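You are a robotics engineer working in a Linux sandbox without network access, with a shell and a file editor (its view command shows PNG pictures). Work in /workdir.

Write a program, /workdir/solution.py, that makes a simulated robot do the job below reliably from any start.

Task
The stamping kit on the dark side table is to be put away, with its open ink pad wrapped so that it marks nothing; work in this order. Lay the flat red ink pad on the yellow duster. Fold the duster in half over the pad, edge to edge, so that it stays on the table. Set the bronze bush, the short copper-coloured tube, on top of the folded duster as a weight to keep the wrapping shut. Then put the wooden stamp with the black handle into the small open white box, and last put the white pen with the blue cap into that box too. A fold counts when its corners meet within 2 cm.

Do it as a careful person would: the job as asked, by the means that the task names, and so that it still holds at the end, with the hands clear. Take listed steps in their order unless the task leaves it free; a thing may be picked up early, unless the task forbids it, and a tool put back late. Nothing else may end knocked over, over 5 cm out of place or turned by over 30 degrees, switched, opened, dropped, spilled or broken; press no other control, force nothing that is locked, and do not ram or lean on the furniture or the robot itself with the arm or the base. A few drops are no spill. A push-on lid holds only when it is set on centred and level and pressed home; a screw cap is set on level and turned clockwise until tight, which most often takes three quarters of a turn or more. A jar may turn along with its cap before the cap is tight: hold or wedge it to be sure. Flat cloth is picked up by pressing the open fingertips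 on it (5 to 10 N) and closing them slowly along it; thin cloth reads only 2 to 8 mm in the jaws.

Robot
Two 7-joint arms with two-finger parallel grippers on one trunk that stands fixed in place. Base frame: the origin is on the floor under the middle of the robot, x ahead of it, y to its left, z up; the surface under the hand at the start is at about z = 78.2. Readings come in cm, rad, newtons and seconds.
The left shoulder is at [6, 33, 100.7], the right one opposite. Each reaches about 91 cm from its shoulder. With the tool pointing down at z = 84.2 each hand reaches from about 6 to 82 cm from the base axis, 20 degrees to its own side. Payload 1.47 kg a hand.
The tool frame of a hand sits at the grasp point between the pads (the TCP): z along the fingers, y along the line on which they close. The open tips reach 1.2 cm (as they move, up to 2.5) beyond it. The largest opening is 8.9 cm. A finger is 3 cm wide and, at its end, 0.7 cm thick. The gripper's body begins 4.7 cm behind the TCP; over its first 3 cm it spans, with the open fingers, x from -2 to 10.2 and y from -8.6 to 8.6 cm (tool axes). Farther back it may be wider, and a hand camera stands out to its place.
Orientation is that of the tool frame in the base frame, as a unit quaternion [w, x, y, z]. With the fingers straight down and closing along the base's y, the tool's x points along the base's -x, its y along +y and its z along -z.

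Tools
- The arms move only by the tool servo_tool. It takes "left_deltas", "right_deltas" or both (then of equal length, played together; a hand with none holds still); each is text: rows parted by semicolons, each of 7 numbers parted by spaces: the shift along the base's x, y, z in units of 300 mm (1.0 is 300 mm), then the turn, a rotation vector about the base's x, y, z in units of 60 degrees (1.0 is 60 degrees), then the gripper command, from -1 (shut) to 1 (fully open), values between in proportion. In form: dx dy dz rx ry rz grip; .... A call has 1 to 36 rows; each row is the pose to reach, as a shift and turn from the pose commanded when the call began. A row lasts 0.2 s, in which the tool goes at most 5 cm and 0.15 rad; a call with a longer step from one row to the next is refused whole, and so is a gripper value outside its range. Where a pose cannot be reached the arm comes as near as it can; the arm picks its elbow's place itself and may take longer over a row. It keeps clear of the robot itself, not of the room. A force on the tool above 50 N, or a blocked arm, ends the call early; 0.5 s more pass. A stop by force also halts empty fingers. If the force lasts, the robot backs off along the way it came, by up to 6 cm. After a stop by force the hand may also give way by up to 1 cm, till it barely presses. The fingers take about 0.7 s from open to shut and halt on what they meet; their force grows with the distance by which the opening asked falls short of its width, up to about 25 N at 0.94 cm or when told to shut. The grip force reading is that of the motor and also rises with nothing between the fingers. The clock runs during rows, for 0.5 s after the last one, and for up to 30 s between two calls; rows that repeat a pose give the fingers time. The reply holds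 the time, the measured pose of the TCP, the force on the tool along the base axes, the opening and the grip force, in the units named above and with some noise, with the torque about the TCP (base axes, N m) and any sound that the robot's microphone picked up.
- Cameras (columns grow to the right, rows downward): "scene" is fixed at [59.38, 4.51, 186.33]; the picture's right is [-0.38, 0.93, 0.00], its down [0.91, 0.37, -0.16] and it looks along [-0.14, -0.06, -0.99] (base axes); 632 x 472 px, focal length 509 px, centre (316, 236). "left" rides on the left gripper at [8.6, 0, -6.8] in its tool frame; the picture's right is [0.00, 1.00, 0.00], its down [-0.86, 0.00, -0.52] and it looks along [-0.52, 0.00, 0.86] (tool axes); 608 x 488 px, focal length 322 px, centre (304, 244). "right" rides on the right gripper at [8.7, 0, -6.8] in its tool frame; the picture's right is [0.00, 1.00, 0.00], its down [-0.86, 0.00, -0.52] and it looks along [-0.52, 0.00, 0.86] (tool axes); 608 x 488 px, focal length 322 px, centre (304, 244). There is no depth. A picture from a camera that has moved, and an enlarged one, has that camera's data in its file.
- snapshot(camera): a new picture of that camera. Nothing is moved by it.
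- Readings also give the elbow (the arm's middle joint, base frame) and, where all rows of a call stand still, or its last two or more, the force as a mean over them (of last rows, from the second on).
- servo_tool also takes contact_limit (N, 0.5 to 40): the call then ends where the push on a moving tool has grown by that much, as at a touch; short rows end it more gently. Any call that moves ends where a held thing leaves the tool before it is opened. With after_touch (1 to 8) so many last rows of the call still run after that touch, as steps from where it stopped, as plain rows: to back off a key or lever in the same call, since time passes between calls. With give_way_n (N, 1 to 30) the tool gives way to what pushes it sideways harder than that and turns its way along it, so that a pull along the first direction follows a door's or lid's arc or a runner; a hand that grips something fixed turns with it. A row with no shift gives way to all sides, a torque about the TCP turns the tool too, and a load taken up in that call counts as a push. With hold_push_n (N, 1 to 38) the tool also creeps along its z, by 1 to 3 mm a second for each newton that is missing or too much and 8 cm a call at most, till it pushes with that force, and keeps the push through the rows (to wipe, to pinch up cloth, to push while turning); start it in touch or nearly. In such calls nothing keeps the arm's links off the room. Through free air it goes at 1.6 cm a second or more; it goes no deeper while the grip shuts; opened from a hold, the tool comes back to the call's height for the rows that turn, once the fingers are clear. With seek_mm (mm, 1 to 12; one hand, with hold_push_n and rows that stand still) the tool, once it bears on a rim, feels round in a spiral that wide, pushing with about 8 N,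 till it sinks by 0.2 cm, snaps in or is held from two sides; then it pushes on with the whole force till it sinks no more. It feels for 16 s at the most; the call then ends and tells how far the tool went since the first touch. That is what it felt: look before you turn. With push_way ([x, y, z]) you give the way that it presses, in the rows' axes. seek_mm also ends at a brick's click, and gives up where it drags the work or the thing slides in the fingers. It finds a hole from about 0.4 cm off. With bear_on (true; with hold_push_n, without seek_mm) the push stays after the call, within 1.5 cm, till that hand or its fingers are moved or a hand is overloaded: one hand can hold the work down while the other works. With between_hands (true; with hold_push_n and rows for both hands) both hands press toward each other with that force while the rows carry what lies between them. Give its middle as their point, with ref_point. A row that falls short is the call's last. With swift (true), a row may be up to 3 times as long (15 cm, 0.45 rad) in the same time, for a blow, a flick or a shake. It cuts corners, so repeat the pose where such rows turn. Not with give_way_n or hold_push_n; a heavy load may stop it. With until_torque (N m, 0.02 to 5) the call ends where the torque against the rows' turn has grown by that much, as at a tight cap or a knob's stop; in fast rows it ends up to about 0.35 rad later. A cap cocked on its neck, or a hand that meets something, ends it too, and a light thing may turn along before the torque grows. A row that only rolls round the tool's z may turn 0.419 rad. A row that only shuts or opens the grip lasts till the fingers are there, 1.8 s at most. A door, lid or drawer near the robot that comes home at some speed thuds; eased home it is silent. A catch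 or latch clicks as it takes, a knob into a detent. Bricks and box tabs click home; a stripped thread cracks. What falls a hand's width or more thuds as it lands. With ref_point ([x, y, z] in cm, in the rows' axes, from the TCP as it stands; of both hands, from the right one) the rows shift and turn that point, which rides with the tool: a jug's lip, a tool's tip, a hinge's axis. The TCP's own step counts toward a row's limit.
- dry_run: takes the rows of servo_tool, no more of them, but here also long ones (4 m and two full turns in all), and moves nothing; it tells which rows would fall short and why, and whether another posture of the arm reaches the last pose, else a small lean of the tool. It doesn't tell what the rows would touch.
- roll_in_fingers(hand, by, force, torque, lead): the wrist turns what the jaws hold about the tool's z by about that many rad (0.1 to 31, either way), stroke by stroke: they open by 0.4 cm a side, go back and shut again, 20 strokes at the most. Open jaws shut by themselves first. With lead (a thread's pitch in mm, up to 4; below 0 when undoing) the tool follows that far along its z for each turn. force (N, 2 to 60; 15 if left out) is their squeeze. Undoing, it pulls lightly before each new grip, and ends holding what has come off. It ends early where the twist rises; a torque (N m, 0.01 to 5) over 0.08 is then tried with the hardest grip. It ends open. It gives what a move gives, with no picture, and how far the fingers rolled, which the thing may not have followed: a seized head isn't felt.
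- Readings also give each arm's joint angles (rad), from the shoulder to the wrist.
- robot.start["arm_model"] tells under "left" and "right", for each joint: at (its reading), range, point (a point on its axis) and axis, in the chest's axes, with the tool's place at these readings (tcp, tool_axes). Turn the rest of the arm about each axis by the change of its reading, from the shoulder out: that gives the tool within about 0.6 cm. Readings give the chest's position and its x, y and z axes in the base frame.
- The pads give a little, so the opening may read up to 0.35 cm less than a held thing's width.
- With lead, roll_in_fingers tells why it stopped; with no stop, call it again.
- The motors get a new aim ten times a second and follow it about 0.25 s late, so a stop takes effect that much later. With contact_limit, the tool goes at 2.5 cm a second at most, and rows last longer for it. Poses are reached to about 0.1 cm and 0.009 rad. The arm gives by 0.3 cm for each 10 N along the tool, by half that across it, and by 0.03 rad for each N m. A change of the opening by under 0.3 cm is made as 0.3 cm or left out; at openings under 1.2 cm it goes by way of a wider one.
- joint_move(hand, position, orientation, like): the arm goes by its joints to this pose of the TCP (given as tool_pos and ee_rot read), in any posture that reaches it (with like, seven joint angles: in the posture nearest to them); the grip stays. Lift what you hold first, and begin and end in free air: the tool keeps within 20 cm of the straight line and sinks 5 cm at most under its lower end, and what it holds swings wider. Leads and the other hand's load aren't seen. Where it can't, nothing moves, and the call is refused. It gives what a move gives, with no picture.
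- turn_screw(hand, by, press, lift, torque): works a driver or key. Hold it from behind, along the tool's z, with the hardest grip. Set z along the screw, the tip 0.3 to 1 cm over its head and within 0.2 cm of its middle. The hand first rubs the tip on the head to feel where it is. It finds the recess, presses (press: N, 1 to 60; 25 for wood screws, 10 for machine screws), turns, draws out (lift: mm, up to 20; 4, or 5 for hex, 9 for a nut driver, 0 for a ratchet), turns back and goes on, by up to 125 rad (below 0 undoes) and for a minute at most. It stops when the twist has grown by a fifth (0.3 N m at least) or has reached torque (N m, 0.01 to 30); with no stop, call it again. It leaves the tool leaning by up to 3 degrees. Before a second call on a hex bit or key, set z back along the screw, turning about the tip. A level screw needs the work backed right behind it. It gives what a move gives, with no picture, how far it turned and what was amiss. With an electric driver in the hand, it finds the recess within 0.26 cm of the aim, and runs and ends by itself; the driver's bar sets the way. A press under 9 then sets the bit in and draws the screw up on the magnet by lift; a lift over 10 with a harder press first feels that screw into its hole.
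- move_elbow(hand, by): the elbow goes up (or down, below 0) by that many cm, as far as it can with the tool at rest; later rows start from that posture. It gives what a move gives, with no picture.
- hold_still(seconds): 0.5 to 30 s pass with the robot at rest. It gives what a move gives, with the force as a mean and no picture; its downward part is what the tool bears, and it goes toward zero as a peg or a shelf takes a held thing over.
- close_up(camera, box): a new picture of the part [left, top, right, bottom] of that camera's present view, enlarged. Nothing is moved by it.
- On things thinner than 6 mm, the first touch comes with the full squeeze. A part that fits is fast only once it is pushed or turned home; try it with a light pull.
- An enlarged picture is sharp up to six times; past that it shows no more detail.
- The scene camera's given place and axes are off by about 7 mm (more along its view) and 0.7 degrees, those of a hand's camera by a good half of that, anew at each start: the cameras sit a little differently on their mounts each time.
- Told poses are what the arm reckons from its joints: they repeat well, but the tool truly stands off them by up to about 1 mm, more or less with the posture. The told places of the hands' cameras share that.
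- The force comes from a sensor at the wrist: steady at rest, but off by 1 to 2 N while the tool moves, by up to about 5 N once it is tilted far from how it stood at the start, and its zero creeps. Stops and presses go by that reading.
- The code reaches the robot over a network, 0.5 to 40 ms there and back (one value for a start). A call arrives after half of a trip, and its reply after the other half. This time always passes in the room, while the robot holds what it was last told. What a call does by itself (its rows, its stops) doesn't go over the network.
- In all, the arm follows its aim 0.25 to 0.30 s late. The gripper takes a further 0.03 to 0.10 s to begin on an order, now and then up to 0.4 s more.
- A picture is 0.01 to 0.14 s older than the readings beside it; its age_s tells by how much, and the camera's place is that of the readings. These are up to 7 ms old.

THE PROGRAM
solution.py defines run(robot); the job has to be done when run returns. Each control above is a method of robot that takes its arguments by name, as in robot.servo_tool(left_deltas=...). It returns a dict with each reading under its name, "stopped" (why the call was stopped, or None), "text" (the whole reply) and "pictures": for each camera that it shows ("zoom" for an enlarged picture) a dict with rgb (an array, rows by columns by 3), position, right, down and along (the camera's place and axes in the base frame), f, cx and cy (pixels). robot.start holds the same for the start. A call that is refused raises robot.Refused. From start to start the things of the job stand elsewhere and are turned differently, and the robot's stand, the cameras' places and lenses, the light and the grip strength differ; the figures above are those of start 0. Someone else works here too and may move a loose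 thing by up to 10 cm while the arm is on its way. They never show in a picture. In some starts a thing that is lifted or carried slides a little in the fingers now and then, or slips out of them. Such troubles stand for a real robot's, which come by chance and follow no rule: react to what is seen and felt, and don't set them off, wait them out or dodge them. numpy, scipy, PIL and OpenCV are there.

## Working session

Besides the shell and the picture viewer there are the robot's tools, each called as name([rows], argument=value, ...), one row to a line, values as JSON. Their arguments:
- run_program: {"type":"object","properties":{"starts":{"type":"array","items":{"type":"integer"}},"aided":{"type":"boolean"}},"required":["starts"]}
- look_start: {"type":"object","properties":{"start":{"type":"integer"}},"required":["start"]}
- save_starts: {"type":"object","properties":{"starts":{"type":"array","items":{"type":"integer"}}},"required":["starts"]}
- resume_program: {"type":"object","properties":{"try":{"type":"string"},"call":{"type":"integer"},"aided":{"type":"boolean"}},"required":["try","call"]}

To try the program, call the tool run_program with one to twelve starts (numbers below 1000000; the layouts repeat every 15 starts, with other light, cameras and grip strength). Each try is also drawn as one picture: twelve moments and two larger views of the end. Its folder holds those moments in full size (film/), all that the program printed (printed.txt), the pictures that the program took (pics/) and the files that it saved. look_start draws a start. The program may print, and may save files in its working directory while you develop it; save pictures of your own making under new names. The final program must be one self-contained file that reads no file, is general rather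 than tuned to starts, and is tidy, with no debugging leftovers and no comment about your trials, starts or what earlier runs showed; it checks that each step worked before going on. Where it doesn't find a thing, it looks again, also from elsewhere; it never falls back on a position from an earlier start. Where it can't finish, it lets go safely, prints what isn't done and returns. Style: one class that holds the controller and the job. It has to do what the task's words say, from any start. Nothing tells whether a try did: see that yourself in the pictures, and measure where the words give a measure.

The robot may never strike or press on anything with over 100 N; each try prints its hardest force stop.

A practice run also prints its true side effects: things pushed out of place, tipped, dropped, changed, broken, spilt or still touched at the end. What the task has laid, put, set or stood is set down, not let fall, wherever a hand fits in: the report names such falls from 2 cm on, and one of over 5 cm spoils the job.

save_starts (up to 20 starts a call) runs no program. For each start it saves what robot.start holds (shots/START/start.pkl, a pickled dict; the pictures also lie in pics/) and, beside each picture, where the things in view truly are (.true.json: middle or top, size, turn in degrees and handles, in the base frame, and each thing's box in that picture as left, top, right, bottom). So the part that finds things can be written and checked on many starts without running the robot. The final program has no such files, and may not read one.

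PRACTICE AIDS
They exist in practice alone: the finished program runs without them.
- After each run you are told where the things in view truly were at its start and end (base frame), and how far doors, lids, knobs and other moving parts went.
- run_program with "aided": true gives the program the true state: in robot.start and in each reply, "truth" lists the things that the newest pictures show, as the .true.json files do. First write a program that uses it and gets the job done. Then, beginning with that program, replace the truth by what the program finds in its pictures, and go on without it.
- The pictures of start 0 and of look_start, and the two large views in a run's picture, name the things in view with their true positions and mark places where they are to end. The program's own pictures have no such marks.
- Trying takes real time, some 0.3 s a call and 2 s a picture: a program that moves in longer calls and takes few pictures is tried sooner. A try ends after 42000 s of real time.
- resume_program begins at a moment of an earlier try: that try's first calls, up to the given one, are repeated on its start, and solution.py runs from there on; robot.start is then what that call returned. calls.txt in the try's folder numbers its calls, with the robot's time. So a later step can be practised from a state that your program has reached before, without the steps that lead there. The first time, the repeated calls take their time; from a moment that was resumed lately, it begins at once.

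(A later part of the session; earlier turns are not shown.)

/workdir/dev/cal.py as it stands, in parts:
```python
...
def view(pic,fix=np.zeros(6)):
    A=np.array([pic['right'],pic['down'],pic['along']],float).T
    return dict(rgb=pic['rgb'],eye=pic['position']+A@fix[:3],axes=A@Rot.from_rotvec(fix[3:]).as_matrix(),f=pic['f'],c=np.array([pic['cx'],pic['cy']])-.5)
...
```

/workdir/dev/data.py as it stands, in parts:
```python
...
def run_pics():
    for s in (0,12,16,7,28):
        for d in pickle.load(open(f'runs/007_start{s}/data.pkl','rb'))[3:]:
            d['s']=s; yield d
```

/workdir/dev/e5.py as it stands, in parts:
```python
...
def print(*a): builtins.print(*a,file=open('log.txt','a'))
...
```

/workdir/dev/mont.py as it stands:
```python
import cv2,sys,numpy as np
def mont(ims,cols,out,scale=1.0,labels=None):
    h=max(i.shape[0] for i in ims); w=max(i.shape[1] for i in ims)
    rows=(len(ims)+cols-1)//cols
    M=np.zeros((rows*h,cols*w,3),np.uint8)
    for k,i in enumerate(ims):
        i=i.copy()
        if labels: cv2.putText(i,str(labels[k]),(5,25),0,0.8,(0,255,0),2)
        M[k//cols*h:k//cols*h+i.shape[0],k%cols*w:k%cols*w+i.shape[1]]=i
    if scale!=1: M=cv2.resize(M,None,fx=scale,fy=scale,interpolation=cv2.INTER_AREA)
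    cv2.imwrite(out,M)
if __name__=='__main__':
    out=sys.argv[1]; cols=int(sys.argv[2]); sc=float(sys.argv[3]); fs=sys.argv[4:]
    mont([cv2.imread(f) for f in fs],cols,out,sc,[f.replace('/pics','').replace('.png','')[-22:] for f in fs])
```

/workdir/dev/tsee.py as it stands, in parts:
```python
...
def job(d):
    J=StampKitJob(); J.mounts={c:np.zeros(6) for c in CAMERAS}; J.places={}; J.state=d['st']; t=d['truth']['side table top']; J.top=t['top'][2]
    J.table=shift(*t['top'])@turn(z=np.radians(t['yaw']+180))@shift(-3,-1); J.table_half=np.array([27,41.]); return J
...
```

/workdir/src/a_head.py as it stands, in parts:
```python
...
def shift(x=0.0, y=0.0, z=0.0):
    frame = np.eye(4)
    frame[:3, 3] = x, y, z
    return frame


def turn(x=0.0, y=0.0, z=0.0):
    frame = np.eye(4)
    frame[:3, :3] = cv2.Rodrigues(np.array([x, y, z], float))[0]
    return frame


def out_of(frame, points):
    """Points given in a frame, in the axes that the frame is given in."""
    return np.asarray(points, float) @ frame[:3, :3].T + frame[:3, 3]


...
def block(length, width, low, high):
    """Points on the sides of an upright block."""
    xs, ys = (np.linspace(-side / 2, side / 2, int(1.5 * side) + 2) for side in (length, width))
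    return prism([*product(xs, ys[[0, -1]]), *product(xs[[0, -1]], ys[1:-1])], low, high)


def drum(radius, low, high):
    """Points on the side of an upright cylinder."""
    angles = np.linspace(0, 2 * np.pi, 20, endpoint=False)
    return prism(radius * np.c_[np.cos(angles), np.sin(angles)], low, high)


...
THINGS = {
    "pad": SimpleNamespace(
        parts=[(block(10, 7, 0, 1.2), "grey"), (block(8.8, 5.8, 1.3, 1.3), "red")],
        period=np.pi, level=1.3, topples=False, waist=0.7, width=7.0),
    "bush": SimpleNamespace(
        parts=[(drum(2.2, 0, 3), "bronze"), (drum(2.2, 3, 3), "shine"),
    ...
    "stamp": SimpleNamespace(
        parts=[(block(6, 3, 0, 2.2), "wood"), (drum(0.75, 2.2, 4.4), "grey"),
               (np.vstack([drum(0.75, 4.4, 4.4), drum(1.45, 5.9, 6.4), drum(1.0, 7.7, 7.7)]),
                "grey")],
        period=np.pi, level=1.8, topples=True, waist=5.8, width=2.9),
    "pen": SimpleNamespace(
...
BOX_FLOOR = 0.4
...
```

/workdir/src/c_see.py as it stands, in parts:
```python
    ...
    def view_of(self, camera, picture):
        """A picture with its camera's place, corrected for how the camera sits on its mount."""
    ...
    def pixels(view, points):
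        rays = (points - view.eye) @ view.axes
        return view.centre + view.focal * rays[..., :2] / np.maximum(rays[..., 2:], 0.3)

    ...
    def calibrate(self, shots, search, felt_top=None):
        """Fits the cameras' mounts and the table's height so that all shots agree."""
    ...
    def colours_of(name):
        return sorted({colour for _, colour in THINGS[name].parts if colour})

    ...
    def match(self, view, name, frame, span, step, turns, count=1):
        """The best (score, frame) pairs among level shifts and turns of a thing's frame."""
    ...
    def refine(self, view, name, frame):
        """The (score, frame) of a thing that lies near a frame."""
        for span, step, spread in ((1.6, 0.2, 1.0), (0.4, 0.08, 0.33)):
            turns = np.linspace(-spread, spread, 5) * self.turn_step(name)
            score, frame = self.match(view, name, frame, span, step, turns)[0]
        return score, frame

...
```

```bash
cd /workdir && cat src/c_see.py
```

```text
    # ------------------------------------------------------------------------------- cameras

    def view_of(self, camera, picture):
        """A picture with its camera's place, corrected for how the camera sits on its mount."""
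        mount = self.mounts[camera]
        axes = np.array([picture["right"], picture["down"], picture["along"]], float).T
        return SimpleNamespace(
            camera=camera, picture=picture, rgb=picture["rgb"], focal=picture["f"],
            centre=np.array([picture["cx"], picture["cy"]]) - 0.5,
            eye=np.array(picture["position"]) + axes @ mount[:3],
            axes=axes @ turn(*mount[3:])[:3, :3])

    @staticmethod
    def pixels(view, points):
        rays = (points - view.eye) @ view.axes
        return view.centre + view.focal * rays[..., :2] / np.maximum(rays[..., 2:], 0.3)

    @staticmethod
    def on_plane(view, pixels, height):
        rays = np.c_[(pixels - view.centre) / view.focal, np.ones(len(pixels))] @ view.axes.T
        return view.eye + rays * (height - view.eye[2]) / rays[:, 2:]

    @staticmethod
    def grid(middle, half, step):
        """Points on a level plane round a middle; rows go along x and columns along y."""
        rows, columns = (np.arange(-n, n + 1) * step
                         for n in np.ceil(np.broadcast_to(half, 2) / step))
        x, y = np.meshgrid(rows, columns, indexing="ij")
        return middle + np.dstack([x, y, np.zeros_like(x)])

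    def sample(self, view, image, grid, step):
        """The image as it would look from straight above, were all of it in the grid's plane."""
        blur = max(0.3, 0.4 * step * view.focal / (view.eye[2] - grid[0, 0, 2]))
        image = cv2.GaussianBlur(image.astype(np.float32), (0, 0), blur)
        return cv2.remap(image, self.pixels(view, grid).astype(np.float32), None, cv2.INTER_LINEAR)

    def prepare(self, view):
        """Adds to a view which pixels the fingers leave clear, and how bright the table is."""
        view.clear = np.ones(view.rgb.shape[:2], np.uint8)
        if view.camera in HANDS:
            fingers = self.hand_blocks(self.opening(view.camera))[:4]
            for corners, side in product(self.corners(fingers), (1, -1)):
                outline = self.pixels(view, out_of(self.tool(view.camera), corners * [1, side, 1]))
                cv2.fillConvexPoly(view.clear, cv2.convexHull(outline.astype(np.int32)), 0)
        red, green, _ = view.rgb[::4, ::4].reshape(-1, 3).T + 4.0
        brown = (green < 0.82 * red) & (green > 0.6 * red) & (red < 140)
        view.brightness = np.median(red[brown]) if brown.any() else np.median(red)
        return view

    def look(self, camera):
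        return self.prepare(
            self.view_of(camera, self.robot.snapshot(camera=camera)["pictures"][camera]))

    def look_closely(self, points):
        """The part of the scene camera's view that holds these points, enlarged."""
        scene = self.view_of("scene", self.robot.start["pictures"]["scene"])
        size = np.array(scene.rgb.shape[1::-1])
        pixels = np.clip(self.pixels(scene, points), 0, size)
        extent = size * np.clip(np.max((np.ptp(pixels, axis=0) + 16) / size), 0.17, 1)
        low = np.clip((pixels.min(0) + pixels.max(0) - extent) / 2, 0, size - extent)
        reply = self.robot.close_up(camera="scene", box=[int(v) for v in (*low, *(low + extent))])
        return self.prepare(self.view_of("scene", reply["pictures"]["zoom"]))

    # --------------------------------------------------------------------------- calibration

    def speckle_pairs(self, views, search):
        """For each two views, the pixels at which both show the same speckles of the table."""
        step, patch = 0.2, 10
        grid = self.grid([52, -5, self.top], [38, 50], step)
        square = np.ones((2 * patch + 1,) * 2, np.uint8)
        speckles, bare = [], []
        for view in views:
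            image = self.sample(view, np.log(view.rgb[..., 0] + 20.0), grid, step)
            ground = cv2.medianBlur((image * 40).astype(np.uint8), 11).astype(np.float32) / 40
            darkest, lightest = cv2.erode(ground, square), cv2.dilate(ground, square)
            speckles.append(np.clip(image - ground, -0.2, 0.8))
            bare.append((lightest - darkest < 0.45) & (darkest > 2) & (ground < np.log(170)))
        pairs, reach = [], patch + int(search / step)
        for a, b in combinations(range(len(views)), 2):
            both = np.pad((bare[a] & bare[b])[reach:-reach, reach:-reach], reach)
            spots = cv2.goodFeaturesToTrack(speckles[a], 40, 0.05, 12, mask=both.astype(np.uint8))
            found = []
            for j, i in [] if spots is None else spots.reshape(-1, 2).astype(int):
                match = cv2.matchTemplate(
                    speckles[b][i - reach:i + reach + 1, j - reach:j + reach + 1],
                    speckles[a][i - patch:i + patch + 1, j - patch:j + patch + 1],
                    cv2.TM_CCOEFF_NORMED)
                match = cv2.resize(match, None, fx=5, fy=5, interpolation=cv2.INTER_LANCZOS4)
                if match.max() > 0.7:
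                    off = np.array(np.unravel_index(match.argmax(), match.shape)) - len(match) // 2
                    found.append([grid[i, j], grid[i, j] + [*(off * step / 5), 0]])
            if len(found) > 3:
                here, there = np.swapaxes(found, 0, 1)
                pairs.append((a, b, self.pixels(views[a], here), self.pixels(views[b], there)))
        return pairs

    def calibrate(self, shots, search, felt_top=None):
        """Fits the cameras' mounts and the table's height so that all shots agree."""
        def views_with(values):
            self.top = values[0] if felt_top is None else felt_top
            self.mounts = dict(zip(CAMERAS, values[1:].reshape(3, 6)))
            return [self.view_of(*shot) for shot in shots]

        def misfit(values):
            views = views_with(values)
            gaps = [self.on_plane(views[a], here, self.top)
                    - self.on_plane(views[b], there, self.top) for a, b, here, there in pairs]
            return np.concatenate([gap[:, :2].ravel() / 0.1 for gap in gaps]
                                  + [(values - expected) / spread])

        expected = np.r_[self.top, np.zeros(18)]
        spread = np.r_[2.0, np.tile([0.3] * 3 + [0.006] * 3, 3)]
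        guess = np.concatenate([[self.top], *self.mounts.values()])
        pairs = self.speckle_pairs(views_with(guess), search)
        views_with(least_squares(misfit, guess, loss="soft_l1", x_scale=spread).x)

    def measure_table(self, view):
        """Fits a rectangle to the dark brown top; its frame's x points away from the robot."""
        step = 0.5
        grid = self.grid([55, 0, self.top], [50, 75], step)
        colour = cv2.medianBlur(self.sample(view, view.rgb, grid, step).astype(np.uint8), 5) + 4.0
        red, green, blue = np.moveaxis(colour, 2, 0)
        brown = ((green < 0.83 * red) & (green > 0.55 * red) & (red < 1.5 * view.brightness)
                 & (blue / green > green / red - 0.03))
        brown = cv2.morphologyEx(brown.astype(np.uint8), cv2.MORPH_OPEN, np.ones((5, 5), np.uint8))
        points = grid[self.largest(cv2.dilate(brown, np.ones((5, 5), np.uint8))) & (brown > 0)]
        if len(points) * step ** 2 < 1000:
            raise RuntimeError("the table is not in view")
        fits = [(turn(z=yaw), np.percentile(into(turn(z=yaw), points), [1, 99], axis=0))
                for yaw in np.radians(np.arange(-30, 30, 0.5))]
        axes, (low, high) = min(fits, key=lambda fit: np.prod(np.ptp(fit[1], axis=0)[:2]))
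        self.table = axes @ shift(*(low + high) / 2)
        self.table_half = (high - low)[:2] / 2 + step

    def on_table(self, points, margin=0.0):
        return np.all(np.abs(into(self.table, points)[..., :2]) < self.table_half - margin, -1)

    # ------------------------------------------------------------------------ finding things

    @staticmethod
    def largest(mask):
        count, labels, stats, _ = cv2.connectedComponentsWithStats(mask.astype(np.uint8))
        return labels == (1 + np.argmax(stats[1:, cv2.CC_STAT_AREA]) if count > 1 else -1)

    @staticmethod
    def likeness(colour, rgb, brightness):
        """How much each pixel has the named colour, from 0 to 1."""
        red, green, blue = np.moveaxis(rgb + np.float32(4), 2, 0)
        ruddy, warm, light = 1 - green / red, 1 - blue / green, red / np.float32(brightness)
        yellow = ramp(warm, 0.34, 0.46) * ramp(ruddy, 0.33, 0.25) * ramp(light, 0.9, 1.3)
        return {
            "yellow": lambda: yellow,
            "red": lambda: ramp(ruddy, 0.42, 0.55) * ramp(warm, 0.3, 0.18),
            "blue": lambda: ramp(blue / red, 1.0, 1.3),
            "white": lambda: ramp(light, 1.0, 1.8) * ramp(warm, 0.36, 0.24) * ramp(ruddy, .25, .16),
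            "grey": lambda: ramp(ruddy, 0.26, 0.16) * ramp(light, 2.4, 1.8),
            "wood": lambda: (ramp(light, 1.2, 1.9) * ramp(warm, 0.04, 0.14)
                             * ramp(warm, 0.55, 0.45) * ramp(ruddy, 0.4, 0.3)),
            "bronze": lambda: np.maximum(ramp(warm, 0.3, 0.42) * ramp(ruddy, 0.28, 0.36),
                                         ramp(light, 0.55, 0.35)),
            "shine": lambda: ramp(light, 1.2, 1.7) * (1 - 0.5 * yellow),
            "card": lambda: ramp(light, 1.0, 1.5) * (1 - yellow),
            "hollow": lambda: ramp(ruddy, 0.08, 0.15) * (1 - yellow),
        }[colour]()

    @staticmethod
    def edges(image):
        """The edges' directions, as the cosine and sine of twice their angle; 0 where even."""
        image = cv2.GaussianBlur(image, (0, 0), 0.7)
        down, across = (np.atleast_3d(cv2.Sobel(image, -1, *order)) for order in ((0, 1), (1, 0)))
        field = np.dstack([(down ** 2 - across ** 2).sum(2), (2 * down * across).sum(2)])
        return field / (np.linalg.norm(field, axis=2, keepdims=True) + 0.25)

    @staticmethod
    def colours_of(name):
        return sorted({colour for _, colour in THINGS[name].parts if colour})

    @staticmethod
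    def points_of(name):
        return np.vstack([points for points, _ in THINGS[name].parts])

    def template(self, view, name, frame, anchor, step, size):
        """The edges and colours that a thing would show on a grid round the anchor."""
        labels = np.zeros((2 * size + 1,) * 2, np.uint8)
        parts = THINGS[name].parts
        for label, (points, _) in enumerate(parts, 1):
            rays = out_of(frame, points) - view.eye
            flat = view.eye + rays * (anchor[2] - view.eye[2]) / rays[:, 2:]
            outline = np.round(16 * ((flat - anchor)[:, 1::-1] / step + size)).astype(np.int32)
            cv2.fillConvexPoly(labels, cv2.convexHull(outline), label, shift=4)
        edges = self.edges(np.float32([0, 0.5, 0.5, 1.0, 0.5])[labels] if name == "box"
                           else np.float32([0, 0.5, -0.5, -0.5 if name == "stamp" else 0.5])[labels])
        layers = [0.6 * edges / max(np.linalg.norm(edges, axis=2).sum(), 1)]
        for colour in self.colours_of(name):
            area = np.array([False] + [colour == own for _, own in parts])[labels]
            layers.append(0.2 * area / max(area.sum(), 1))
        return np.dstack(layers).astype(np.float32)

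    def match(self, view, name, frame, span, step, turns, count=1):
        """The best (score, frame) pairs among level shifts and turns of a thing's frame."""
        anchor = out_of(frame, [0, 0, THINGS[name].level])
        offsets = out_of(frame, self.points_of(name)) - anchor
        sight = anchor - view.eye
        radius = (np.linalg.norm(offsets[:, :2], axis=1).max() + 1
                  + np.abs(offsets[:, 2]).max() * min(1.0, np.linalg.norm(sight[:2] / sight[2])))
        size = int(radius / step) + 1
        grid = self.grid(anchor, np.add(span, size * step), step)
        rgb = self.sample(view, view.rgb, grid, step)
        clear = cv2.erode(self.sample(view, view.clear, grid, step), np.ones((5, 5), np.uint8))
        layers = [self.edges(np.log(rgb + 15))]
        layers += [2 * self.likeness(c, rgb, view.brightness) - 1 for c in self.colours_of(name)]
        seen = (np.dstack(layers) * clear[..., None]).astype(np.float32)
        frames = [shift(*anchor) @ turn(z=angle) @ shift(*-anchor) @ frame for angle in turns]
        scores = np.array([
            cv2.matchTemplate(seen, self.template(view, name, turned, anchor, step, size),
                              cv2.TM_CCORR) for turned in frames])
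        spots = grid[size:-size, size:-size]
        best, found = np.where(self.on_table(spots), scores.max(0), -1), []
        for _ in range(count):
            i, j = np.unravel_index(best.argmax(), best.shape)
            found.append((best[i, j], shift(*spots[i, j] - anchor) @ frames[scores[:, i, j].argmax()]))
            best[np.linalg.norm(spots - spots[i, j], axis=2) < 2] = -1
        return found

    def turn_step(self, name):
        return 0.8 / np.linalg.norm(self.points_of(name)[:, :2], axis=1).max()

    def refine(self, view, name, frame):
        """The (score, frame) of a thing that lies near a frame."""
        for span, step, spread in ((1.6, 0.2, 1.0), (0.4, 0.08, 0.33)):
            turns = np.linspace(-spread, spread, 5) * self.turn_step(name)
            score, frame = self.match(view, name, frame, span, step, turns)[0]
        return score, frame

    def search(self, view, name, middle, span):
        """The (score, frame) of a thing that stands or lies anywhere round a middle."""
        thing, found = THINGS[name], []
        for tipped in (False, True)[:1 + thing.topples]:
            rest = turn(x=tipped * np.pi / 2)
            foot = out_of(rest, self.points_of(name))[:, 2].min()
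            turns = np.arange(0, (2 * np.pi if tipped else thing.period) + 0.01, self.turn_step(name))
            frame = shift(middle[0], middle[1], self.top - foot) @ rest
            for _, rough in self.match(view, name, frame, span, 0.3, turns, count=3):
                if name != "box" and self.in_box(rough[:3, 3]):
                    rough = shift(z=BOX_FLOOR) @ rough
                score, exact = self.refine(view, name, rough)
                found.append((score - 0.05 * tipped, exact))
        return max(found, key=lambda fit: fit[0])

    def in_box(self, points, slack=0.0):
        return "box" in self.places and np.all(
            np.abs(into(self.places["box"], points)[..., :2]) < BOX_INSIDE + slack)
```

```bash
cd /workdir && cat dev/base.py && cat dev/e4.py && cat dev/tsee.py && cat dev/mk.py && cat dev/tab.py dev/data.py
```

```text
import time, pickle
import numpy as np, cv2
from scipy.spatial.transform import Rotation as Rot
DOWN = np.diag([-1.0, 1.0, -1.0])
def rz(a): return Rot.from_rotvec([0,0,a]).as_matrix()
def rv(v): return Rot.from_rotvec(v).as_matrix()
class Base:
    def __init__(s, robot):
        s.r = robot; s.st = dict(robot.start); s.grip={h:s.st[h+'_grip_width']/8.9*2-1 if s.st[h+'_grasp_force']<3 else -1 for h in ('left','right')}
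        s.truth={}; s.upd(robot.start)
    def upd(s, rep):
        s.st.update({k:v for k,v in rep.items() if k!='pictures'})
        for t in rep.get('truth') or []: s.truth[t['name']]=t
        return rep
    def pose(s,h):
        q=s.st[h+'_ee_rot']
        return np.array(s.st[h+'_tool_pos'],float), Rot.from_quat([*q[1:],q[0]]).as_matrix()
    def rows(s,h,poses,grips=None):
        p0,R0=s.pose(h); out=[]
        for i,(p,R) in enumerate(poses):
            g=s.grip[h] if grips is None else grips[i]
            out.append(' '.join('%.5f'%v for v in [*((np.array(p)-p0)/30),*(Rot.from_matrix(R@R0.T).as_rotvec()/(np.pi/3)),g]))
        return '; '.join(out)
    def play(s,paths,grips=None,**kw):
        n=len(next(iter(paths.values())))
        for a in range(0,n,36):
            args={h+'_deltas':s.rows(h,P[a:a+36],None if not grips else grips[h][a:a+36]) for h,P in paths.items()}
            rep=s.upd(s.r.servo_tool(**args,**kw))
            if rep['stopped']: print('STOP',rep['stopped']); break
        if grips:
            for h in grips: s.grip[h]=grips[h][-1]
        return rep
    def go(s,goals,step=4.0,width=None,**kw):
        n=1
        G={}
        for h,(p,R) in goals.items():
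            p0,R0=s.pose(h); R=R0 if R is None else R
            w=Rot.from_matrix(R@R0.T).as_rotvec(); G[h]=(p0,R0,np.array(p,float),w)
            n=max(n,int(np.ceil(np.linalg.norm(p-p0)/step)),int(np.ceil(np.linalg.norm(w)/0.13)))
            if width is not None: s.grip[h]=width/8.9*2-1
        return s.play({h:[(p0+(p-p0)*k/n,rv(w*k/n)@R0) for k in range(1,n+1)] for h,(p0,R0,p,w) in G.items()},**kw)
    def jaws(s,hands,width,n=1,**kw):
        g=width/8.9*2-1
        return s.play({h:[s.pose(h)]*n for h in hands},{h:list(np.linspace(s.grip[h],g,n+1)[1:]) for h in hands},**kw)
    def say(s,tag,h):
        print(tag,h,s.st['time_s'],s.st[h+'_tool_pos'],'F',s.st[h+'_contact_force'],'w',s.st[h+'_grip_width'],s.st[h+'_grasp_force'],'q',s.st[h+'_joint angles'])
    def snap(s,c):
        return s.upd(s.r.snapshot(camera=c))['pictures'][c]
def tip(w): return np.interp(w,[0,1.5,3,5,7,8.9],[2.42,2.48,2.45,2.23,1.83,1.2])
def duster(s):
    C=np.array(s.truth['yellow duster']['own_corners'])
    return C
def report(s,tag):
    s.upd(s.r.dry_run(left_deltas='0 0 0 0 0 0 1'))
    d=s.truth['yellow duster']; print(tag,d['own_corners'],d['top_z'],d['lies_open'])
def zoom(s,c,half=20):
    P=s.cam
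    d=np.array(c)-P['position']; z=d@P['along']; u=P['cx']+P['f']*(d@P['right'])/z; v=P['cy']+P['f']*(d@P['down'])/z
    k=half*P['f']/z
    return s.upd(s.r.close_up(camera='scene',box=[int(u-k),int(v-k*.75),int(u+k),int(v+k*.75)]))
SH={'left':np.array([6,33,100.7]),'right':np.array([6,-33,100.7])}
SG={'left':1,'right':-1}
def mat(P): return rv([P[5],-P[4],0])@rz(P[3])@DOWN   # P = x y z yaw leanx leany (tip points toward lean)
def cur(s,h):
    p,R=s.pose(h); z=R[:,2]; n=np.hypot(z[0],z[1]); lean=z[:2]/max(n,1e-9)*np.arctan2(n,-z[2])
    U=rv([lean[1],-lean[0],0]).T@R; yaw=np.arctan2(-U[1,0],-U[0,0])
    az=np.arctan2(*(p-SH[h])[1::-1]); g=az+SG[h]*(s.st[h+'_joint angles'][6]+np.pi)
    return np.array([*p,yaw+2*np.pi*np.round((g-yaw)/2/np.pi),*lean])
def wind(h,p,yaw):
    az=np.arctan2(p[1]-SH[h][1],p[0]-SH[h][0]); return az+SG[h]*((SG[h]*(yaw-az))%(2*np.pi))
def P(h,p,yaw,lean=(0,0),ahead=0):
    Q=np.array([*p,wind(h,p,yaw),*lean],float); Q[:3]-=mat(Q)[:,2]*ahead; return Q
def mv(s,way,step=4.0,widths=None,**kw):
    hs=list(way); a={h:cur(s,h) for h in hs}; paths={h:[] for h in hs}; grips={h:[] for h in hs}
    for i in range(len(way[hs[0]])):
        n=1
        for h in hs:
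            d=way[h][i]-a[h]; n=max(n,int(np.ceil(np.linalg.norm(d[:3])/step)),int(np.ceil(np.linalg.norm(d[3:])/0.13)))
        for h in hs:
            for k in range(1,n+1):
                Q=a[h]+(way[h][i]-a[h])*k/n; paths[h].append((Q[:3],mat(Q))); grips[h].append(s.grip[h] if widths is None else widths[i]/8.9*2-1)
            a[h]=way[h][i]
    return s.play(paths,grips,**kw)
def up(Q,dz): return Q+[0,0,dz,0,0,0]
def laypad(s,off=5.2):
    Z=s.truth['side table top']['top'][2]
    pad=s.truth['red ink pad']; C=duster(s)
    yaw=np.radians(pad['yaw'])%np.pi
    p=np.array(pad['centre'])
    G=P('left',[p[0],p[1],Z+tip(7)+0.2],yaw)
    mv(s,{'left':[up(G,10),G]}); s.jaws(['left'],5.5)
    m=C.mean(0); u=(C[0]+C[3]-C[1]-C[2]); u/=np.linalg.norm(u); a=np.arctan2(u[1],u[0])
    t=m-u*off
    T=P('left',[t[0],t[1],Z+tip(7)+0.35],a+np.pi/2)
    mv(s,{'left':[up(G,5),up(T,5),up(T,1),T]})
    s.jaws(['left'],8.5,2)
    mv(s,{'left':[up(T,10)]})
def errs(s,tag):
    s.upd(s.r.dry_run(left_deltas='0 0 0 0 0 0 1')); C=duster(s)
    print(tag,'L',(C[0]-C[1]).round(1),'R',(C[3]-C[2]).round(1),'bottom',C[1],C[2],'top_z',s.truth['yellow duster']['top_z'],'w',s.st['left_grip_width'],s.st['right_grip_width'],s.st['left_grasp_force'],s.st['right_grasp_force'],'t',s.st['time_s'])
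import builtins
def print(*a): builtins.print(*a,file=open('log.txt','a'))
def run(robot):
    s=Base(robot); s.cam=robot.start['pictures']['scene']
    V=dict(ang=0,open=3.0,bite=2.2,side=1.6,comp=1,tilt0=0,tilt1=0,comb=0,rel=2.5,h=0.8,ang1=0,land=1.0,drag=0,push=6)
    V.update(VAR[str(robot.start['left_tool_pos'])]); print(V)
    Z=s.truth['side table top']['top'][2]
    if V['drag']:
        C=duster(s); u=(C[0]+C[3]-C[1]-C[2]); u/=np.linalg.norm(u); g=(C[1]+C[2])/2+u*2.5; g[2]=Z+0.1
        G=P('left',g,np.arctan2(u[1],u[0]),(0,0),1.2)
        mv(s,{'left':[up(G,12),up(G,.8)]}); mv(s,{'left':[up(G,-1)]},step=0.3,contact_limit=2)
        G=cur(s,'left'); mv(s,{'left':[G,G,G,G+[-V['drag'],1,0,0,0,0]]},step=0.5,hold_push_n=4); s.say('dragged','left')
        mv(s,{'left':[up(cur(s,'left'),12)]}); errs(s,'drag'); print(duster(s)-C)
    laypad(s); errs(s,'laid'); C=duster(s); m=C.mean(0)
    u=(C[0]+C[3]-C[1]-C[2]); u/=np.linalg.norm(u); a=np.arctan2(u[1],u[0]); v=np.array([-u[1],u[0],0])
    H=('left','right'); far={'left':C[0],'right':C[3]}; A={};B={}; G={}
    for h in H:
        b=a+SG[h]*np.radians(V['ang']); c=np.array([np.cos(b),np.sin(b),0])
        g=far[h]-u*V['bite']-SG[h]*v*V['side']; g[2]=Z+0.1; G[h]=g   # inner finger's face
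        lean=np.radians(V['tilt0'])*SG[h]*np.array([c[1],-c[0]]); dz=[0,0,1.5*np.sin(np.radians(V['tilt0']))]
        A[h]=P(h,g+c*V['open']/2+dz,b-np.pi/2,lean,2.45); B[h]=-c*V['open']/2*V['comp']
    mv(s,{'left':[up(A['left'],10)]},widths=[V['open']])
    mv(s,{h:[up(A[h],10),up(A[h],0.8)] for h in H},widths=[V['open']]*2)
    for h in H:
        mv(s,{h:[up(A[h],-1)]},step=0.3,contact_limit=2)
    c0={h:cur(s,h) for h in H}; T=[0,0,0]+list(np.linspace(0,1,7)[1:])+[1,1]
    kw={'push_way':[0,0,-1]} if V['tilt0'] else {}
    s.play({h:[(c0[h][:3]+B[h]*t,mat(c0[h])) for t in T] for h in H},{h:[V['open']*(1-t)/8.9*2-1 for t in T] for h in H},hold_push_n=6,**kw)
    errs(s,'pinched')
    C=duster(s); near={'left':C[1],'right':C[2]}; way={}
    for h in H:
        Q=cur(s,h); t0=Q[:3]+mat(Q)[:,2]*2.45
        t1=near[h]+u*V['land']-SG[h]*v*V['side']; t1[2]=Z+V['h']
        y1=Q[3]-SG[h]*np.radians(V['ang']); l1=np.radians(V['tilt1'])*u[:2]; L=np.linalg.norm(t1-t0)
        way[h]=[]
        for t in np.linspace(0,1,25)[1:]:
            k=(1-np.cos(np.pi*t))/2; p=t0+(t1-t0)*k+[0,0,0.42*L*np.sin(np.pi*t)]
            W=np.array([*p,Q[3]+(y1-Q[3])*min(1,2*t)-SG[h]*np.radians(V['ang1'])*max(0,2*t-1),*(Q[4:]+(l1-Q[4:])*t)]); W[:3]-=mat(W)[:,2]*2.45; way[h].append(W)
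    mv(s,{h:way[h][:16] for h in H}); 
    mv(s,{h:way[h][16:] for h in H}); errs(s,'down')
    s.jaws(H,V['rel'],2); errs(s,'open')
    c0={h:cur(s,h) for h in H}; d=np.array([*(-u*V['comb']),0,0,0])
    mv(s,{h:[c0[h]+d,up(c0[h]+d,2),up(c0[h]+d,12)] for h in H},step=1.5)
    errs(s,'end'); s.upd(robot.hold_still(seconds=6)); errs(s,'late'); s.snap('left')
from data import *
import time, numpy as np, itertools
src=open('src/a_head.py').read()+open('src/c_see.py').read()+'''
    def opening(s,h): return s.state[h+'_grip_width']
    def tool(s,h):
        w,x,y,z=s.state[h+'_ee_rot']; return shift(*s.state[h+'_tool_pos'])@turn(*Rotation.from_quat([x,y,z,w]).as_rotvec())
    @staticmethod
    def corners(blocks): return np.array([list(product(*b)) for b in blocks])
    def hand_blocks(s,w):
        tip=np.interp(w,[0,3,5,7,8.9],[2.45,2.45,2.23,1.83,1.2]); j=w/2
        return np.array([[(-1.6,1.6),(j,j+.7),(tip-2.2,tip)],[(-1.6,1.6),(j,j+1.3),(tip-4.8,tip-2.2)],[(-1.8,1.8),(j,j+2.4),(tip-6,tip-4.8)],[(-2,2),(j,j+3.6),(tip-7.3,tip-6)]])
'''
exec(src)
N={'pad':'red ink pad','bush':'bronze bush','stamp':'paid stamp','pen':'ballpoint pen','box':'small white box'}
def job(d):
    J=StampKitJob(); J.mounts={c:np.zeros(6) for c in CAMERAS}; J.places={}; J.state=d['st']; t=d['truth']['side table top']; J.top=t['top'][2]
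    J.table=shift(*t['top'])@turn(z=np.radians(t['yaw']+180))@shift(-3,-1); J.table_half=np.array([27,41.]); return J
def err(n,F,T):
    t=T[N[n]]; a=(np.degrees(heading(F[:3,0]))-t['yaw']+(90 if n=='box' else 0)+90)%180-90
    return np.linalg.norm(F[:2,3]-t['centre'][:2]), 0 if n=='bush' else a
if __name__=='__main__':
  np.set_printoptions(precision=2,suppress=True,linewidth=200)
  if sys.argv[1]=='scene':
    R={n:[] for n in N}; TB=[]; t=time.time()
    for d in start_pics():
        if d['cam']!='scene': continue
        J=job(d); T0=J.table; v=J.prepare(J.view_of('scene',d['pic'])); J.measure_table(v); D=np.linalg.inv(T0)@J.table
        TB.append([*(D[:2,3]+[-3,-1]-J.table_half),*(D[:2,3]+[-3,-1]+J.table_half),np.degrees(heading(D[:3,0]))])
        for n in N:
            sc,F=J.search(v,n,J.table[:3,3],J.table_half+3); e=err(n,F,d['truth']); R[n].append([sc,e[0],abs(e[1])])
            if e[0]>2.5 or abs(e[1])>8 or sc<.5 or F[2,2]<.9: print(d['s'],n,round(sc,2),np.round(e,1),F[2,2].round())
    print(time.time()-t); print(np.percentile(TB,[0,50,100],axis=0))
    for n in N: print(n,*np.percentile(R[n],[0,10,50,100],axis=0).T)
  else:
    C={}
    for d in run_pics():
        J=job(d); s=d['s']
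        if s not in C:
            D=pickle.load(open(f'runs/007_start{s}/data.pkl','rb')); sh=[(x['cam'],x['pic']) for x in D if x['tag'] in('start','cal1','cal2')]; Z=J.top
            J.calibrate(sh,3.6); J.calibrate(sh,1.0,Z); C[s]=J.mounts; print('\n',s,end=' ')
        J.mounts=C[s]
        if d['tag']=='park': ns=list(N)
        elif d['tag'].startswith('over'): ns=[n for n in N if N[n]==d['tag'][5:]]
        else: continue
        v=J.prepare(J.view_of(d['cam'],d['pic']))
        for n in ns:
            sc,F=J.search(v,n,np.array(d['truth'][N[n]]['centre'])+[5,5,0],13); e=err(n,F,d['truth']); print(f"{d['cam'][0]}:{n} {sc:.2f} {e[0]:.2f} {e[1]:.0f}{'T' if F[2,2]<.9 else ''} |",end=' ')
import pickle,sys
def mk(exp,var):
    V={str(pickle.load(open(f'shots/{s}/start.pkl','rb'))['left_tool_pos']):v for s,v in var.items()}
    open('solution.py','w').write(open('dev/base.py').read()+f'\nVAR={V!r}\n'+open(exp).read())
mk(sys.argv[1],eval(sys.argv[2]))
import json,pickle,sys,numpy as np
def truth(s):
    T={}
    for c in ['scene','left','right']:
        for t in json.load(open(f'shots/{s}/pics/000_{c}.true.json'))['things']: T.setdefault(t['name'],t)
    return T
if __name__=='__main__':
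  names=set()
  for s in range(20):
    T=truth(s); d=pickle.load(open(f'shots/{s}/start.pkl','rb')); names|=set(T)
    print(s,'L',d['left_tool_pos'],d['left_ee_rot'],'R',d['right_tool_pos'],d['right_ee_rot'],'cam',d['pictures']['scene']['position'],d['pictures']['scene']['f'],d['pictures']['left']['f'], 'chest',d['chest position'])
    print('   table',T['side table top']['top'],T['side table top']['yaw'],'duster',T['yellow duster']['centre'][:2],[c[:2] for c in T['yellow duster']['own_corners']])
    print('   ',' | '.join(f"{n.split()[-1]} {T[n]['centre'][:2]} {T[n]['yaw']}" for n in ['red ink pad','bronze bush','paid stamp','small white box','ballpoint pen']))
    if s<3: print('   ',[T[n]['size'] for n in ['red ink pad','bronze bush','paid stamp','small white box','ballpoint pen']])
  print(names)
  seen=set()
  for s in range(20):
    for n,t in truth(s).items():
        if n not in seen and n not in ['red ink pad','bronze bush','paid stamp','small white box','ballpoint pen','yellow duster','picking list']:
            seen.add(n); print(s,t)
import pickle,os,sys,json,glob; sys.path.insert(0,'dev')
from tab import truth
def start_pics():
    for s in sorted(map(int,os.listdir('shots'))):
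        d=pickle.load(open(f'shots/{s}/start.pkl','rb'))
        for c in ('scene','left','right'): yield dict(s=s,tag='start',cam=c,pic=d['pictures'][c],st=d,truth=truth(s))
def run_pics():
    for s in (0,12,16,7,28):
        for d in pickle.load(open(f'runs/007_start{s}/data.pkl','rb'))[3:]:
            d['s']=s; yield d
```

View /workdir/start0/pics/000_scene.png

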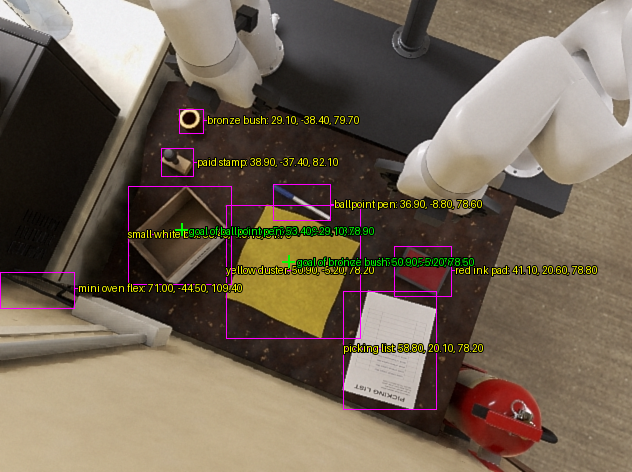

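```bash
cd /workdir && cat > /tmp/v.py <<'E'
import sys; sys.path.insert(0,'dev')
from tsee import *
from mont import mont
ims=[];lab=[]
for d in run_pics():
    if d['tag'] in('over paid stamp','held paid stamp'):
        ims.append(d['pic']['rgb']); lab.append(f"{d['s']} {d['tag']}")
import inspect; print(inspect.getsource(mont))
mont(ims,4,'/tmp/m.png',0.7,lab)
print(d['truth']['paid stamp'])
E
python3 /tmp/v.py
```

```text
def mont(ims,cols,out,scale=1.0,labels=None):
    h=max(i.shape[0] for i in ims); w=max(i.shape[1] for i in ims)
    rows=(len(ims)+cols-1)//cols
    M=np.zeros((rows*h,cols*w,3),np.uint8)
    for k,i in enumerate(ims):
        i=i.copy()
        if labels: cv2.putText(i,str(labels[k]),(5,25),0,0.8,(0,255,0),2)
        M[k//cols*h:k//cols*h+i.shape[0],k%cols*w:k%cols*w+i.shape[1]]=i
    if scale!=1: M=cv2.resize(M,None,fx=scale,fy=scale,interpolation=cv2.INTER_AREA)
    cv2.imwrite(out,M)

{'name': 'paid stamp', 'centre': [37.3, -15.7, 81.3], 'size': [6.0, 3.0, 7.8], 'yaw': -81.0, 'tilt': 0, 'foot_top_z': [77.4, 85.2]}
```

```bash
cd /workdir && cat > /tmp/v.py <<'E'
import sys; sys.path.insert(0,'dev')
from tsee import *
from mont import mont
ims=[];lab=[];C={}
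for d in run_pics():
    s=d['s']
    if d['tag'] in('over paid stamp','table') or (d['tag'] in ('cal1','cal2') and d['cam']=='right'):
        J=job(d)
        if s not in C:
            D=pickle.load(open(f'runs/007_start{s}/data.pkl','rb')); sh=[(x['cam'],x['pic']) for x in D if x['tag'] in('start','cal1','cal2')]; Z=J.top
            J.calibrate(sh,3.6); J.calibrate(sh,1.0,Z); C[s]=J.mounts
        J.mounts=C[s]
        v=J.view_of('scene' if d['cam']=='zoom' else d['cam'],d['pic']); t=d['truth']['paid stamp']
        F=shift(*t['centre'][:2],J.top)@turn(z=np.radians(t['yaw']))
        c=J.pixels(v,np.array(t['centre'])); k=v.focal/np.linalg.norm(v.eye-t['centre'])*7
        if not(0<c[0]<600 and 0<c[1]<480): continue
        M=np.array([[150/k,0,150-c[0]*150/k],[0,150/k,150-c[1]*150/k]])
        im=cv2.warpAffine(v.rgb[...,::-1].copy(),M,(300,300)); im=(255*(im/255.)**.7).astype(np.uint8)
        for P,_ in THINGS['stamp'].parts:
            px=J.pixels(v,out_of(F,P))@M[:,:2].T+M[:,2]
            cv2.polylines(im,[cv2.convexHull(px.round().astype(np.int32))],True,(0,255,0),1)
        ims.append(im); lab.append(f"{s} {d['tag'][:5]}")
pickle.dump(C,open('/tmp/mounts.pkl','wb'))
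mont(ims,5,'/tmp/m.png',1,lab)
E
python3 /tmp/v.py
```

```text
(no output)
```

View /tmp/m.png

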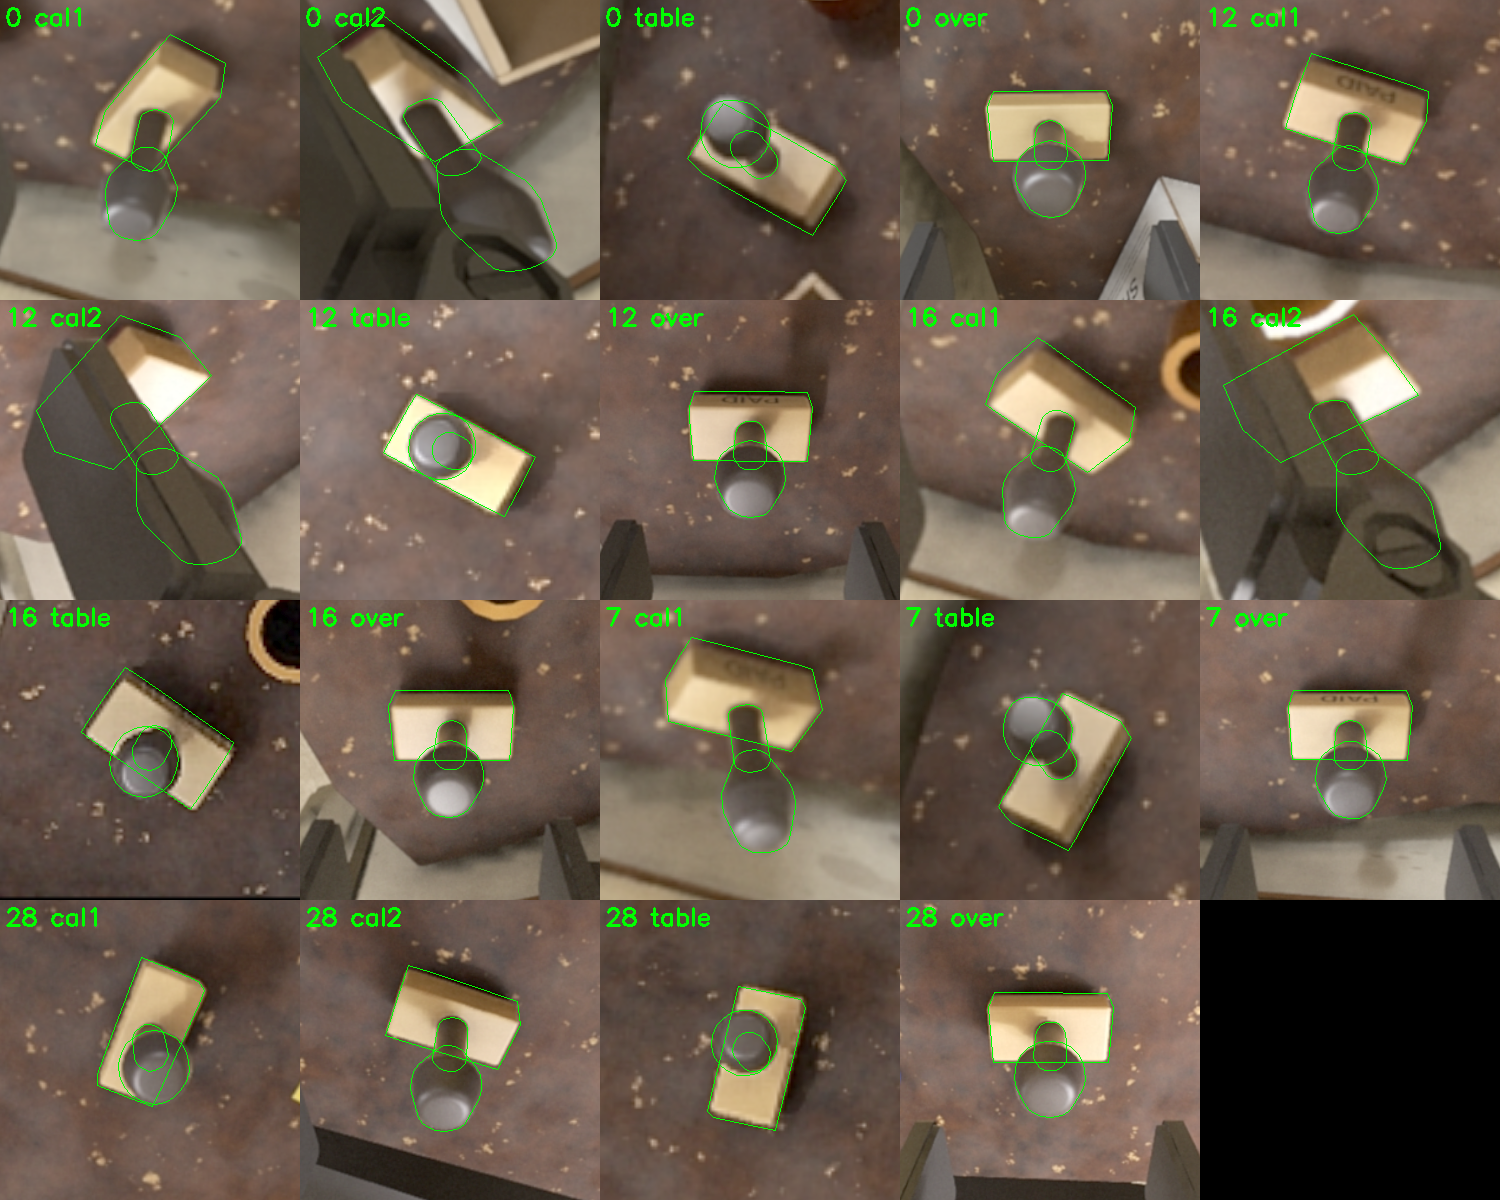

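```bash
cd /workdir && python3 - <<'E'
import re
p='src/c_see.py'; s=open(p).read()
a=s.index('        labels = np.zeros((2 * size + 1,)'); b=s.index('    def match(')
s=s[:a]+'''        labels = np.zeros((2 * size + 1,) * 2, np.uint8)
        colours = [None] + self.colours_of(name)
        for points, colour in THINGS[name].parts:
            rays = out_of(frame, points) - view.eye
            flat = view.eye + rays * (anchor[2] - view.eye[2]) / rays[:, 2:]
            outline = np.round(16 * ((flat - anchor)[:, 1::-1] / step + size)).astype(np.int32)
            cv2.fillConvexPoly(labels, cv2.convexHull(outline), 1 + colours.index(colour), shift=4)
        edges = self.edges(labels * np.float32(0.5))
        areas = [labels == label for label in range(2, len(colours) + 1)]
        return np.dstack([0.6 * edges / max(np.linalg.norm(edges, axis=2).sum(), 1)]
                         + [0.2 * area / max(area.sum(), 1) for area in areas]).astype(np.float32)

'''+s[b:]
s=s.replace('''                    rough = shift(z=BOX_FLOOR) @ rough
                score, exact = self.refine(view, name, rough)''','''                    rough = shift(z=BOX_FLOOR) @ rough
                _, rough = self.match(view, name, rough, 2.5, 0.3, turns)[0]
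                score, exact = self.refine(view, name, rough)''')
open(p,'w').write(s)
p='src/a_head.py'; s=open(p).read()
s=s.replace('''        parts=[(block(6, 3, 0, 2.2), "wood"), (drum(0.75, 2.2, 4.4), "grey"),
''','''        parts=[(block(6, 3, 0, 2.2), None), (block(6, 3, 2.2, 2.2), "wood"),
               (drum(0.75, 2.2, 4.4), "grey"),
''').replace('level=1.8','level=2.2')
open(p,'w').write(s)
E
python3 dev/tsee.py hand; echo; python3 dev/tsee.py scene
```

```text
 0 s:pad 0.67 0.02 0 | s:bush 0.73 0.33 0 | s:stamp 0.67 0.34 -0 | s:pen 0.88 0.22 -0 | s:box 0.85 0.20 -0 | l:pad 0.77 0.03 0 | l:pen 0.91 0.10 -0 | r:bush 0.74 0.22 0 | r:stamp 0.73 0.10 -0 | r:box 0.59 0.20 -1 | 
 12 s:pad 0.63 0.12 0 | s:bush 0.83 0.10 0 | s:stamp 0.76 0.10 -1 | s:pen 0.89 0.10 0 | s:box 0.76 0.02 -0 | l:pad 0.80 0.03 0 | l:pen 0.88 0.08 0 | r:bush 0.85 0.08 0 | r:stamp 0.63 0.10 -1 | r:box 0.70 0.08 0 | 
 16 s:pad 0.61 0.03 1 | s:bush 0.77 0.22 0 | s:stamp 0.67 0.22 -0 | s:pen 0.86 0.08 1 | s:box 0.87 0.18 0 | l:pad 0.76 0.03 1 | l:pen 0.90 0.08 -0 | r:bush 0.83 0.12 0 | r:stamp 0.57 0.08 -0 | r:box 0.72 0.02 0 | 
 7 s:pad 0.63 0.06 -1 | s:bush 0.72 0.18 0 | s:stamp 0.65 0.21 1 | s:pen 0.91 0.18 -0 | s:box 0.84 0.18 0 | l:pad 0.78 0.03 -1 | l:pen 0.92 0.06 -0 | r:bush 0.83 0.10 0 | r:stamp 0.69 0.12 1 | r:box 0.66 0.06 0 | 
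 28 s:pad 0.56 0.12 1 | s:bush 0.90 0.23 0 | s:stamp 0.69 0.13 -1 | s:pen 0.90 0.08 0 | s:box 0.76 0.20 0 | l:pad 0.70 0.14 -1 | l:pen 0.92 0.03 0 | r:bush 0.83 0.12 0 | r:stamp 0.60 0.08 -1 | r:box 0.63 0.20 1 | 
1 pad 0.42 [1.4 0.5] 1.0
6 pad 0.45 [ 1.4 -0. ] 1.0
16 pad 0.45 [ 0.9 -1. ] 1.0
20 pad 0.49 [1.9 0.5] 1.0
22 box 0.45 [0.7 0.3] 1.0
37 box 0.37 [26.3 -0.5] 1.0
67 pen 0.44 [ 0.9 -0.2] 1.0
70 pad 0.22 [ 1.1 -1.2] 1.0
70 stamp 0.44 [ 1.5 -0.4] 1.0
85 pad 0.43 [1.2 1.1] 1.0
161.98838186264038
[[-31.65 -42.64  22.02  37.38  -1.  ]
 [-29.29 -40.85  23.62  39.63   0.5 ]
 [-27.79 -38.28  26.22  41.6    2.5 ]]
pad [0.22 0.45 0.58 0.7 ] [0.21 0.62 1.21 2.33] [0.01 0.05 0.51 2.01]
bush [0.56 0.76 0.81 0.9 ] [0.11 0.26 1.16 2.29] [0. 0. 0. 0.]
stamp [0.44 0.59 0.68 0.8 ] [0.19 0.38 1.14 2.36] [0.   0.16 0.75 3.34]
pen [0.44 0.78 0.87 0.92] [0.02 0.3  1.23 2.23] [0.08 0.16 0.56 1.88]
box [0.37 0.67 0.78 0.86] [ 0.03  0.63  1.27 26.32] [0.03 0.12 0.29 1.57]
```

```bash
cd /workdir && python3 dev/mont.py /tmp/m.png 3 0.8 shots/{1,6,16,22,37,70}/pics/000_scene.png
```

```text
(no output)
```

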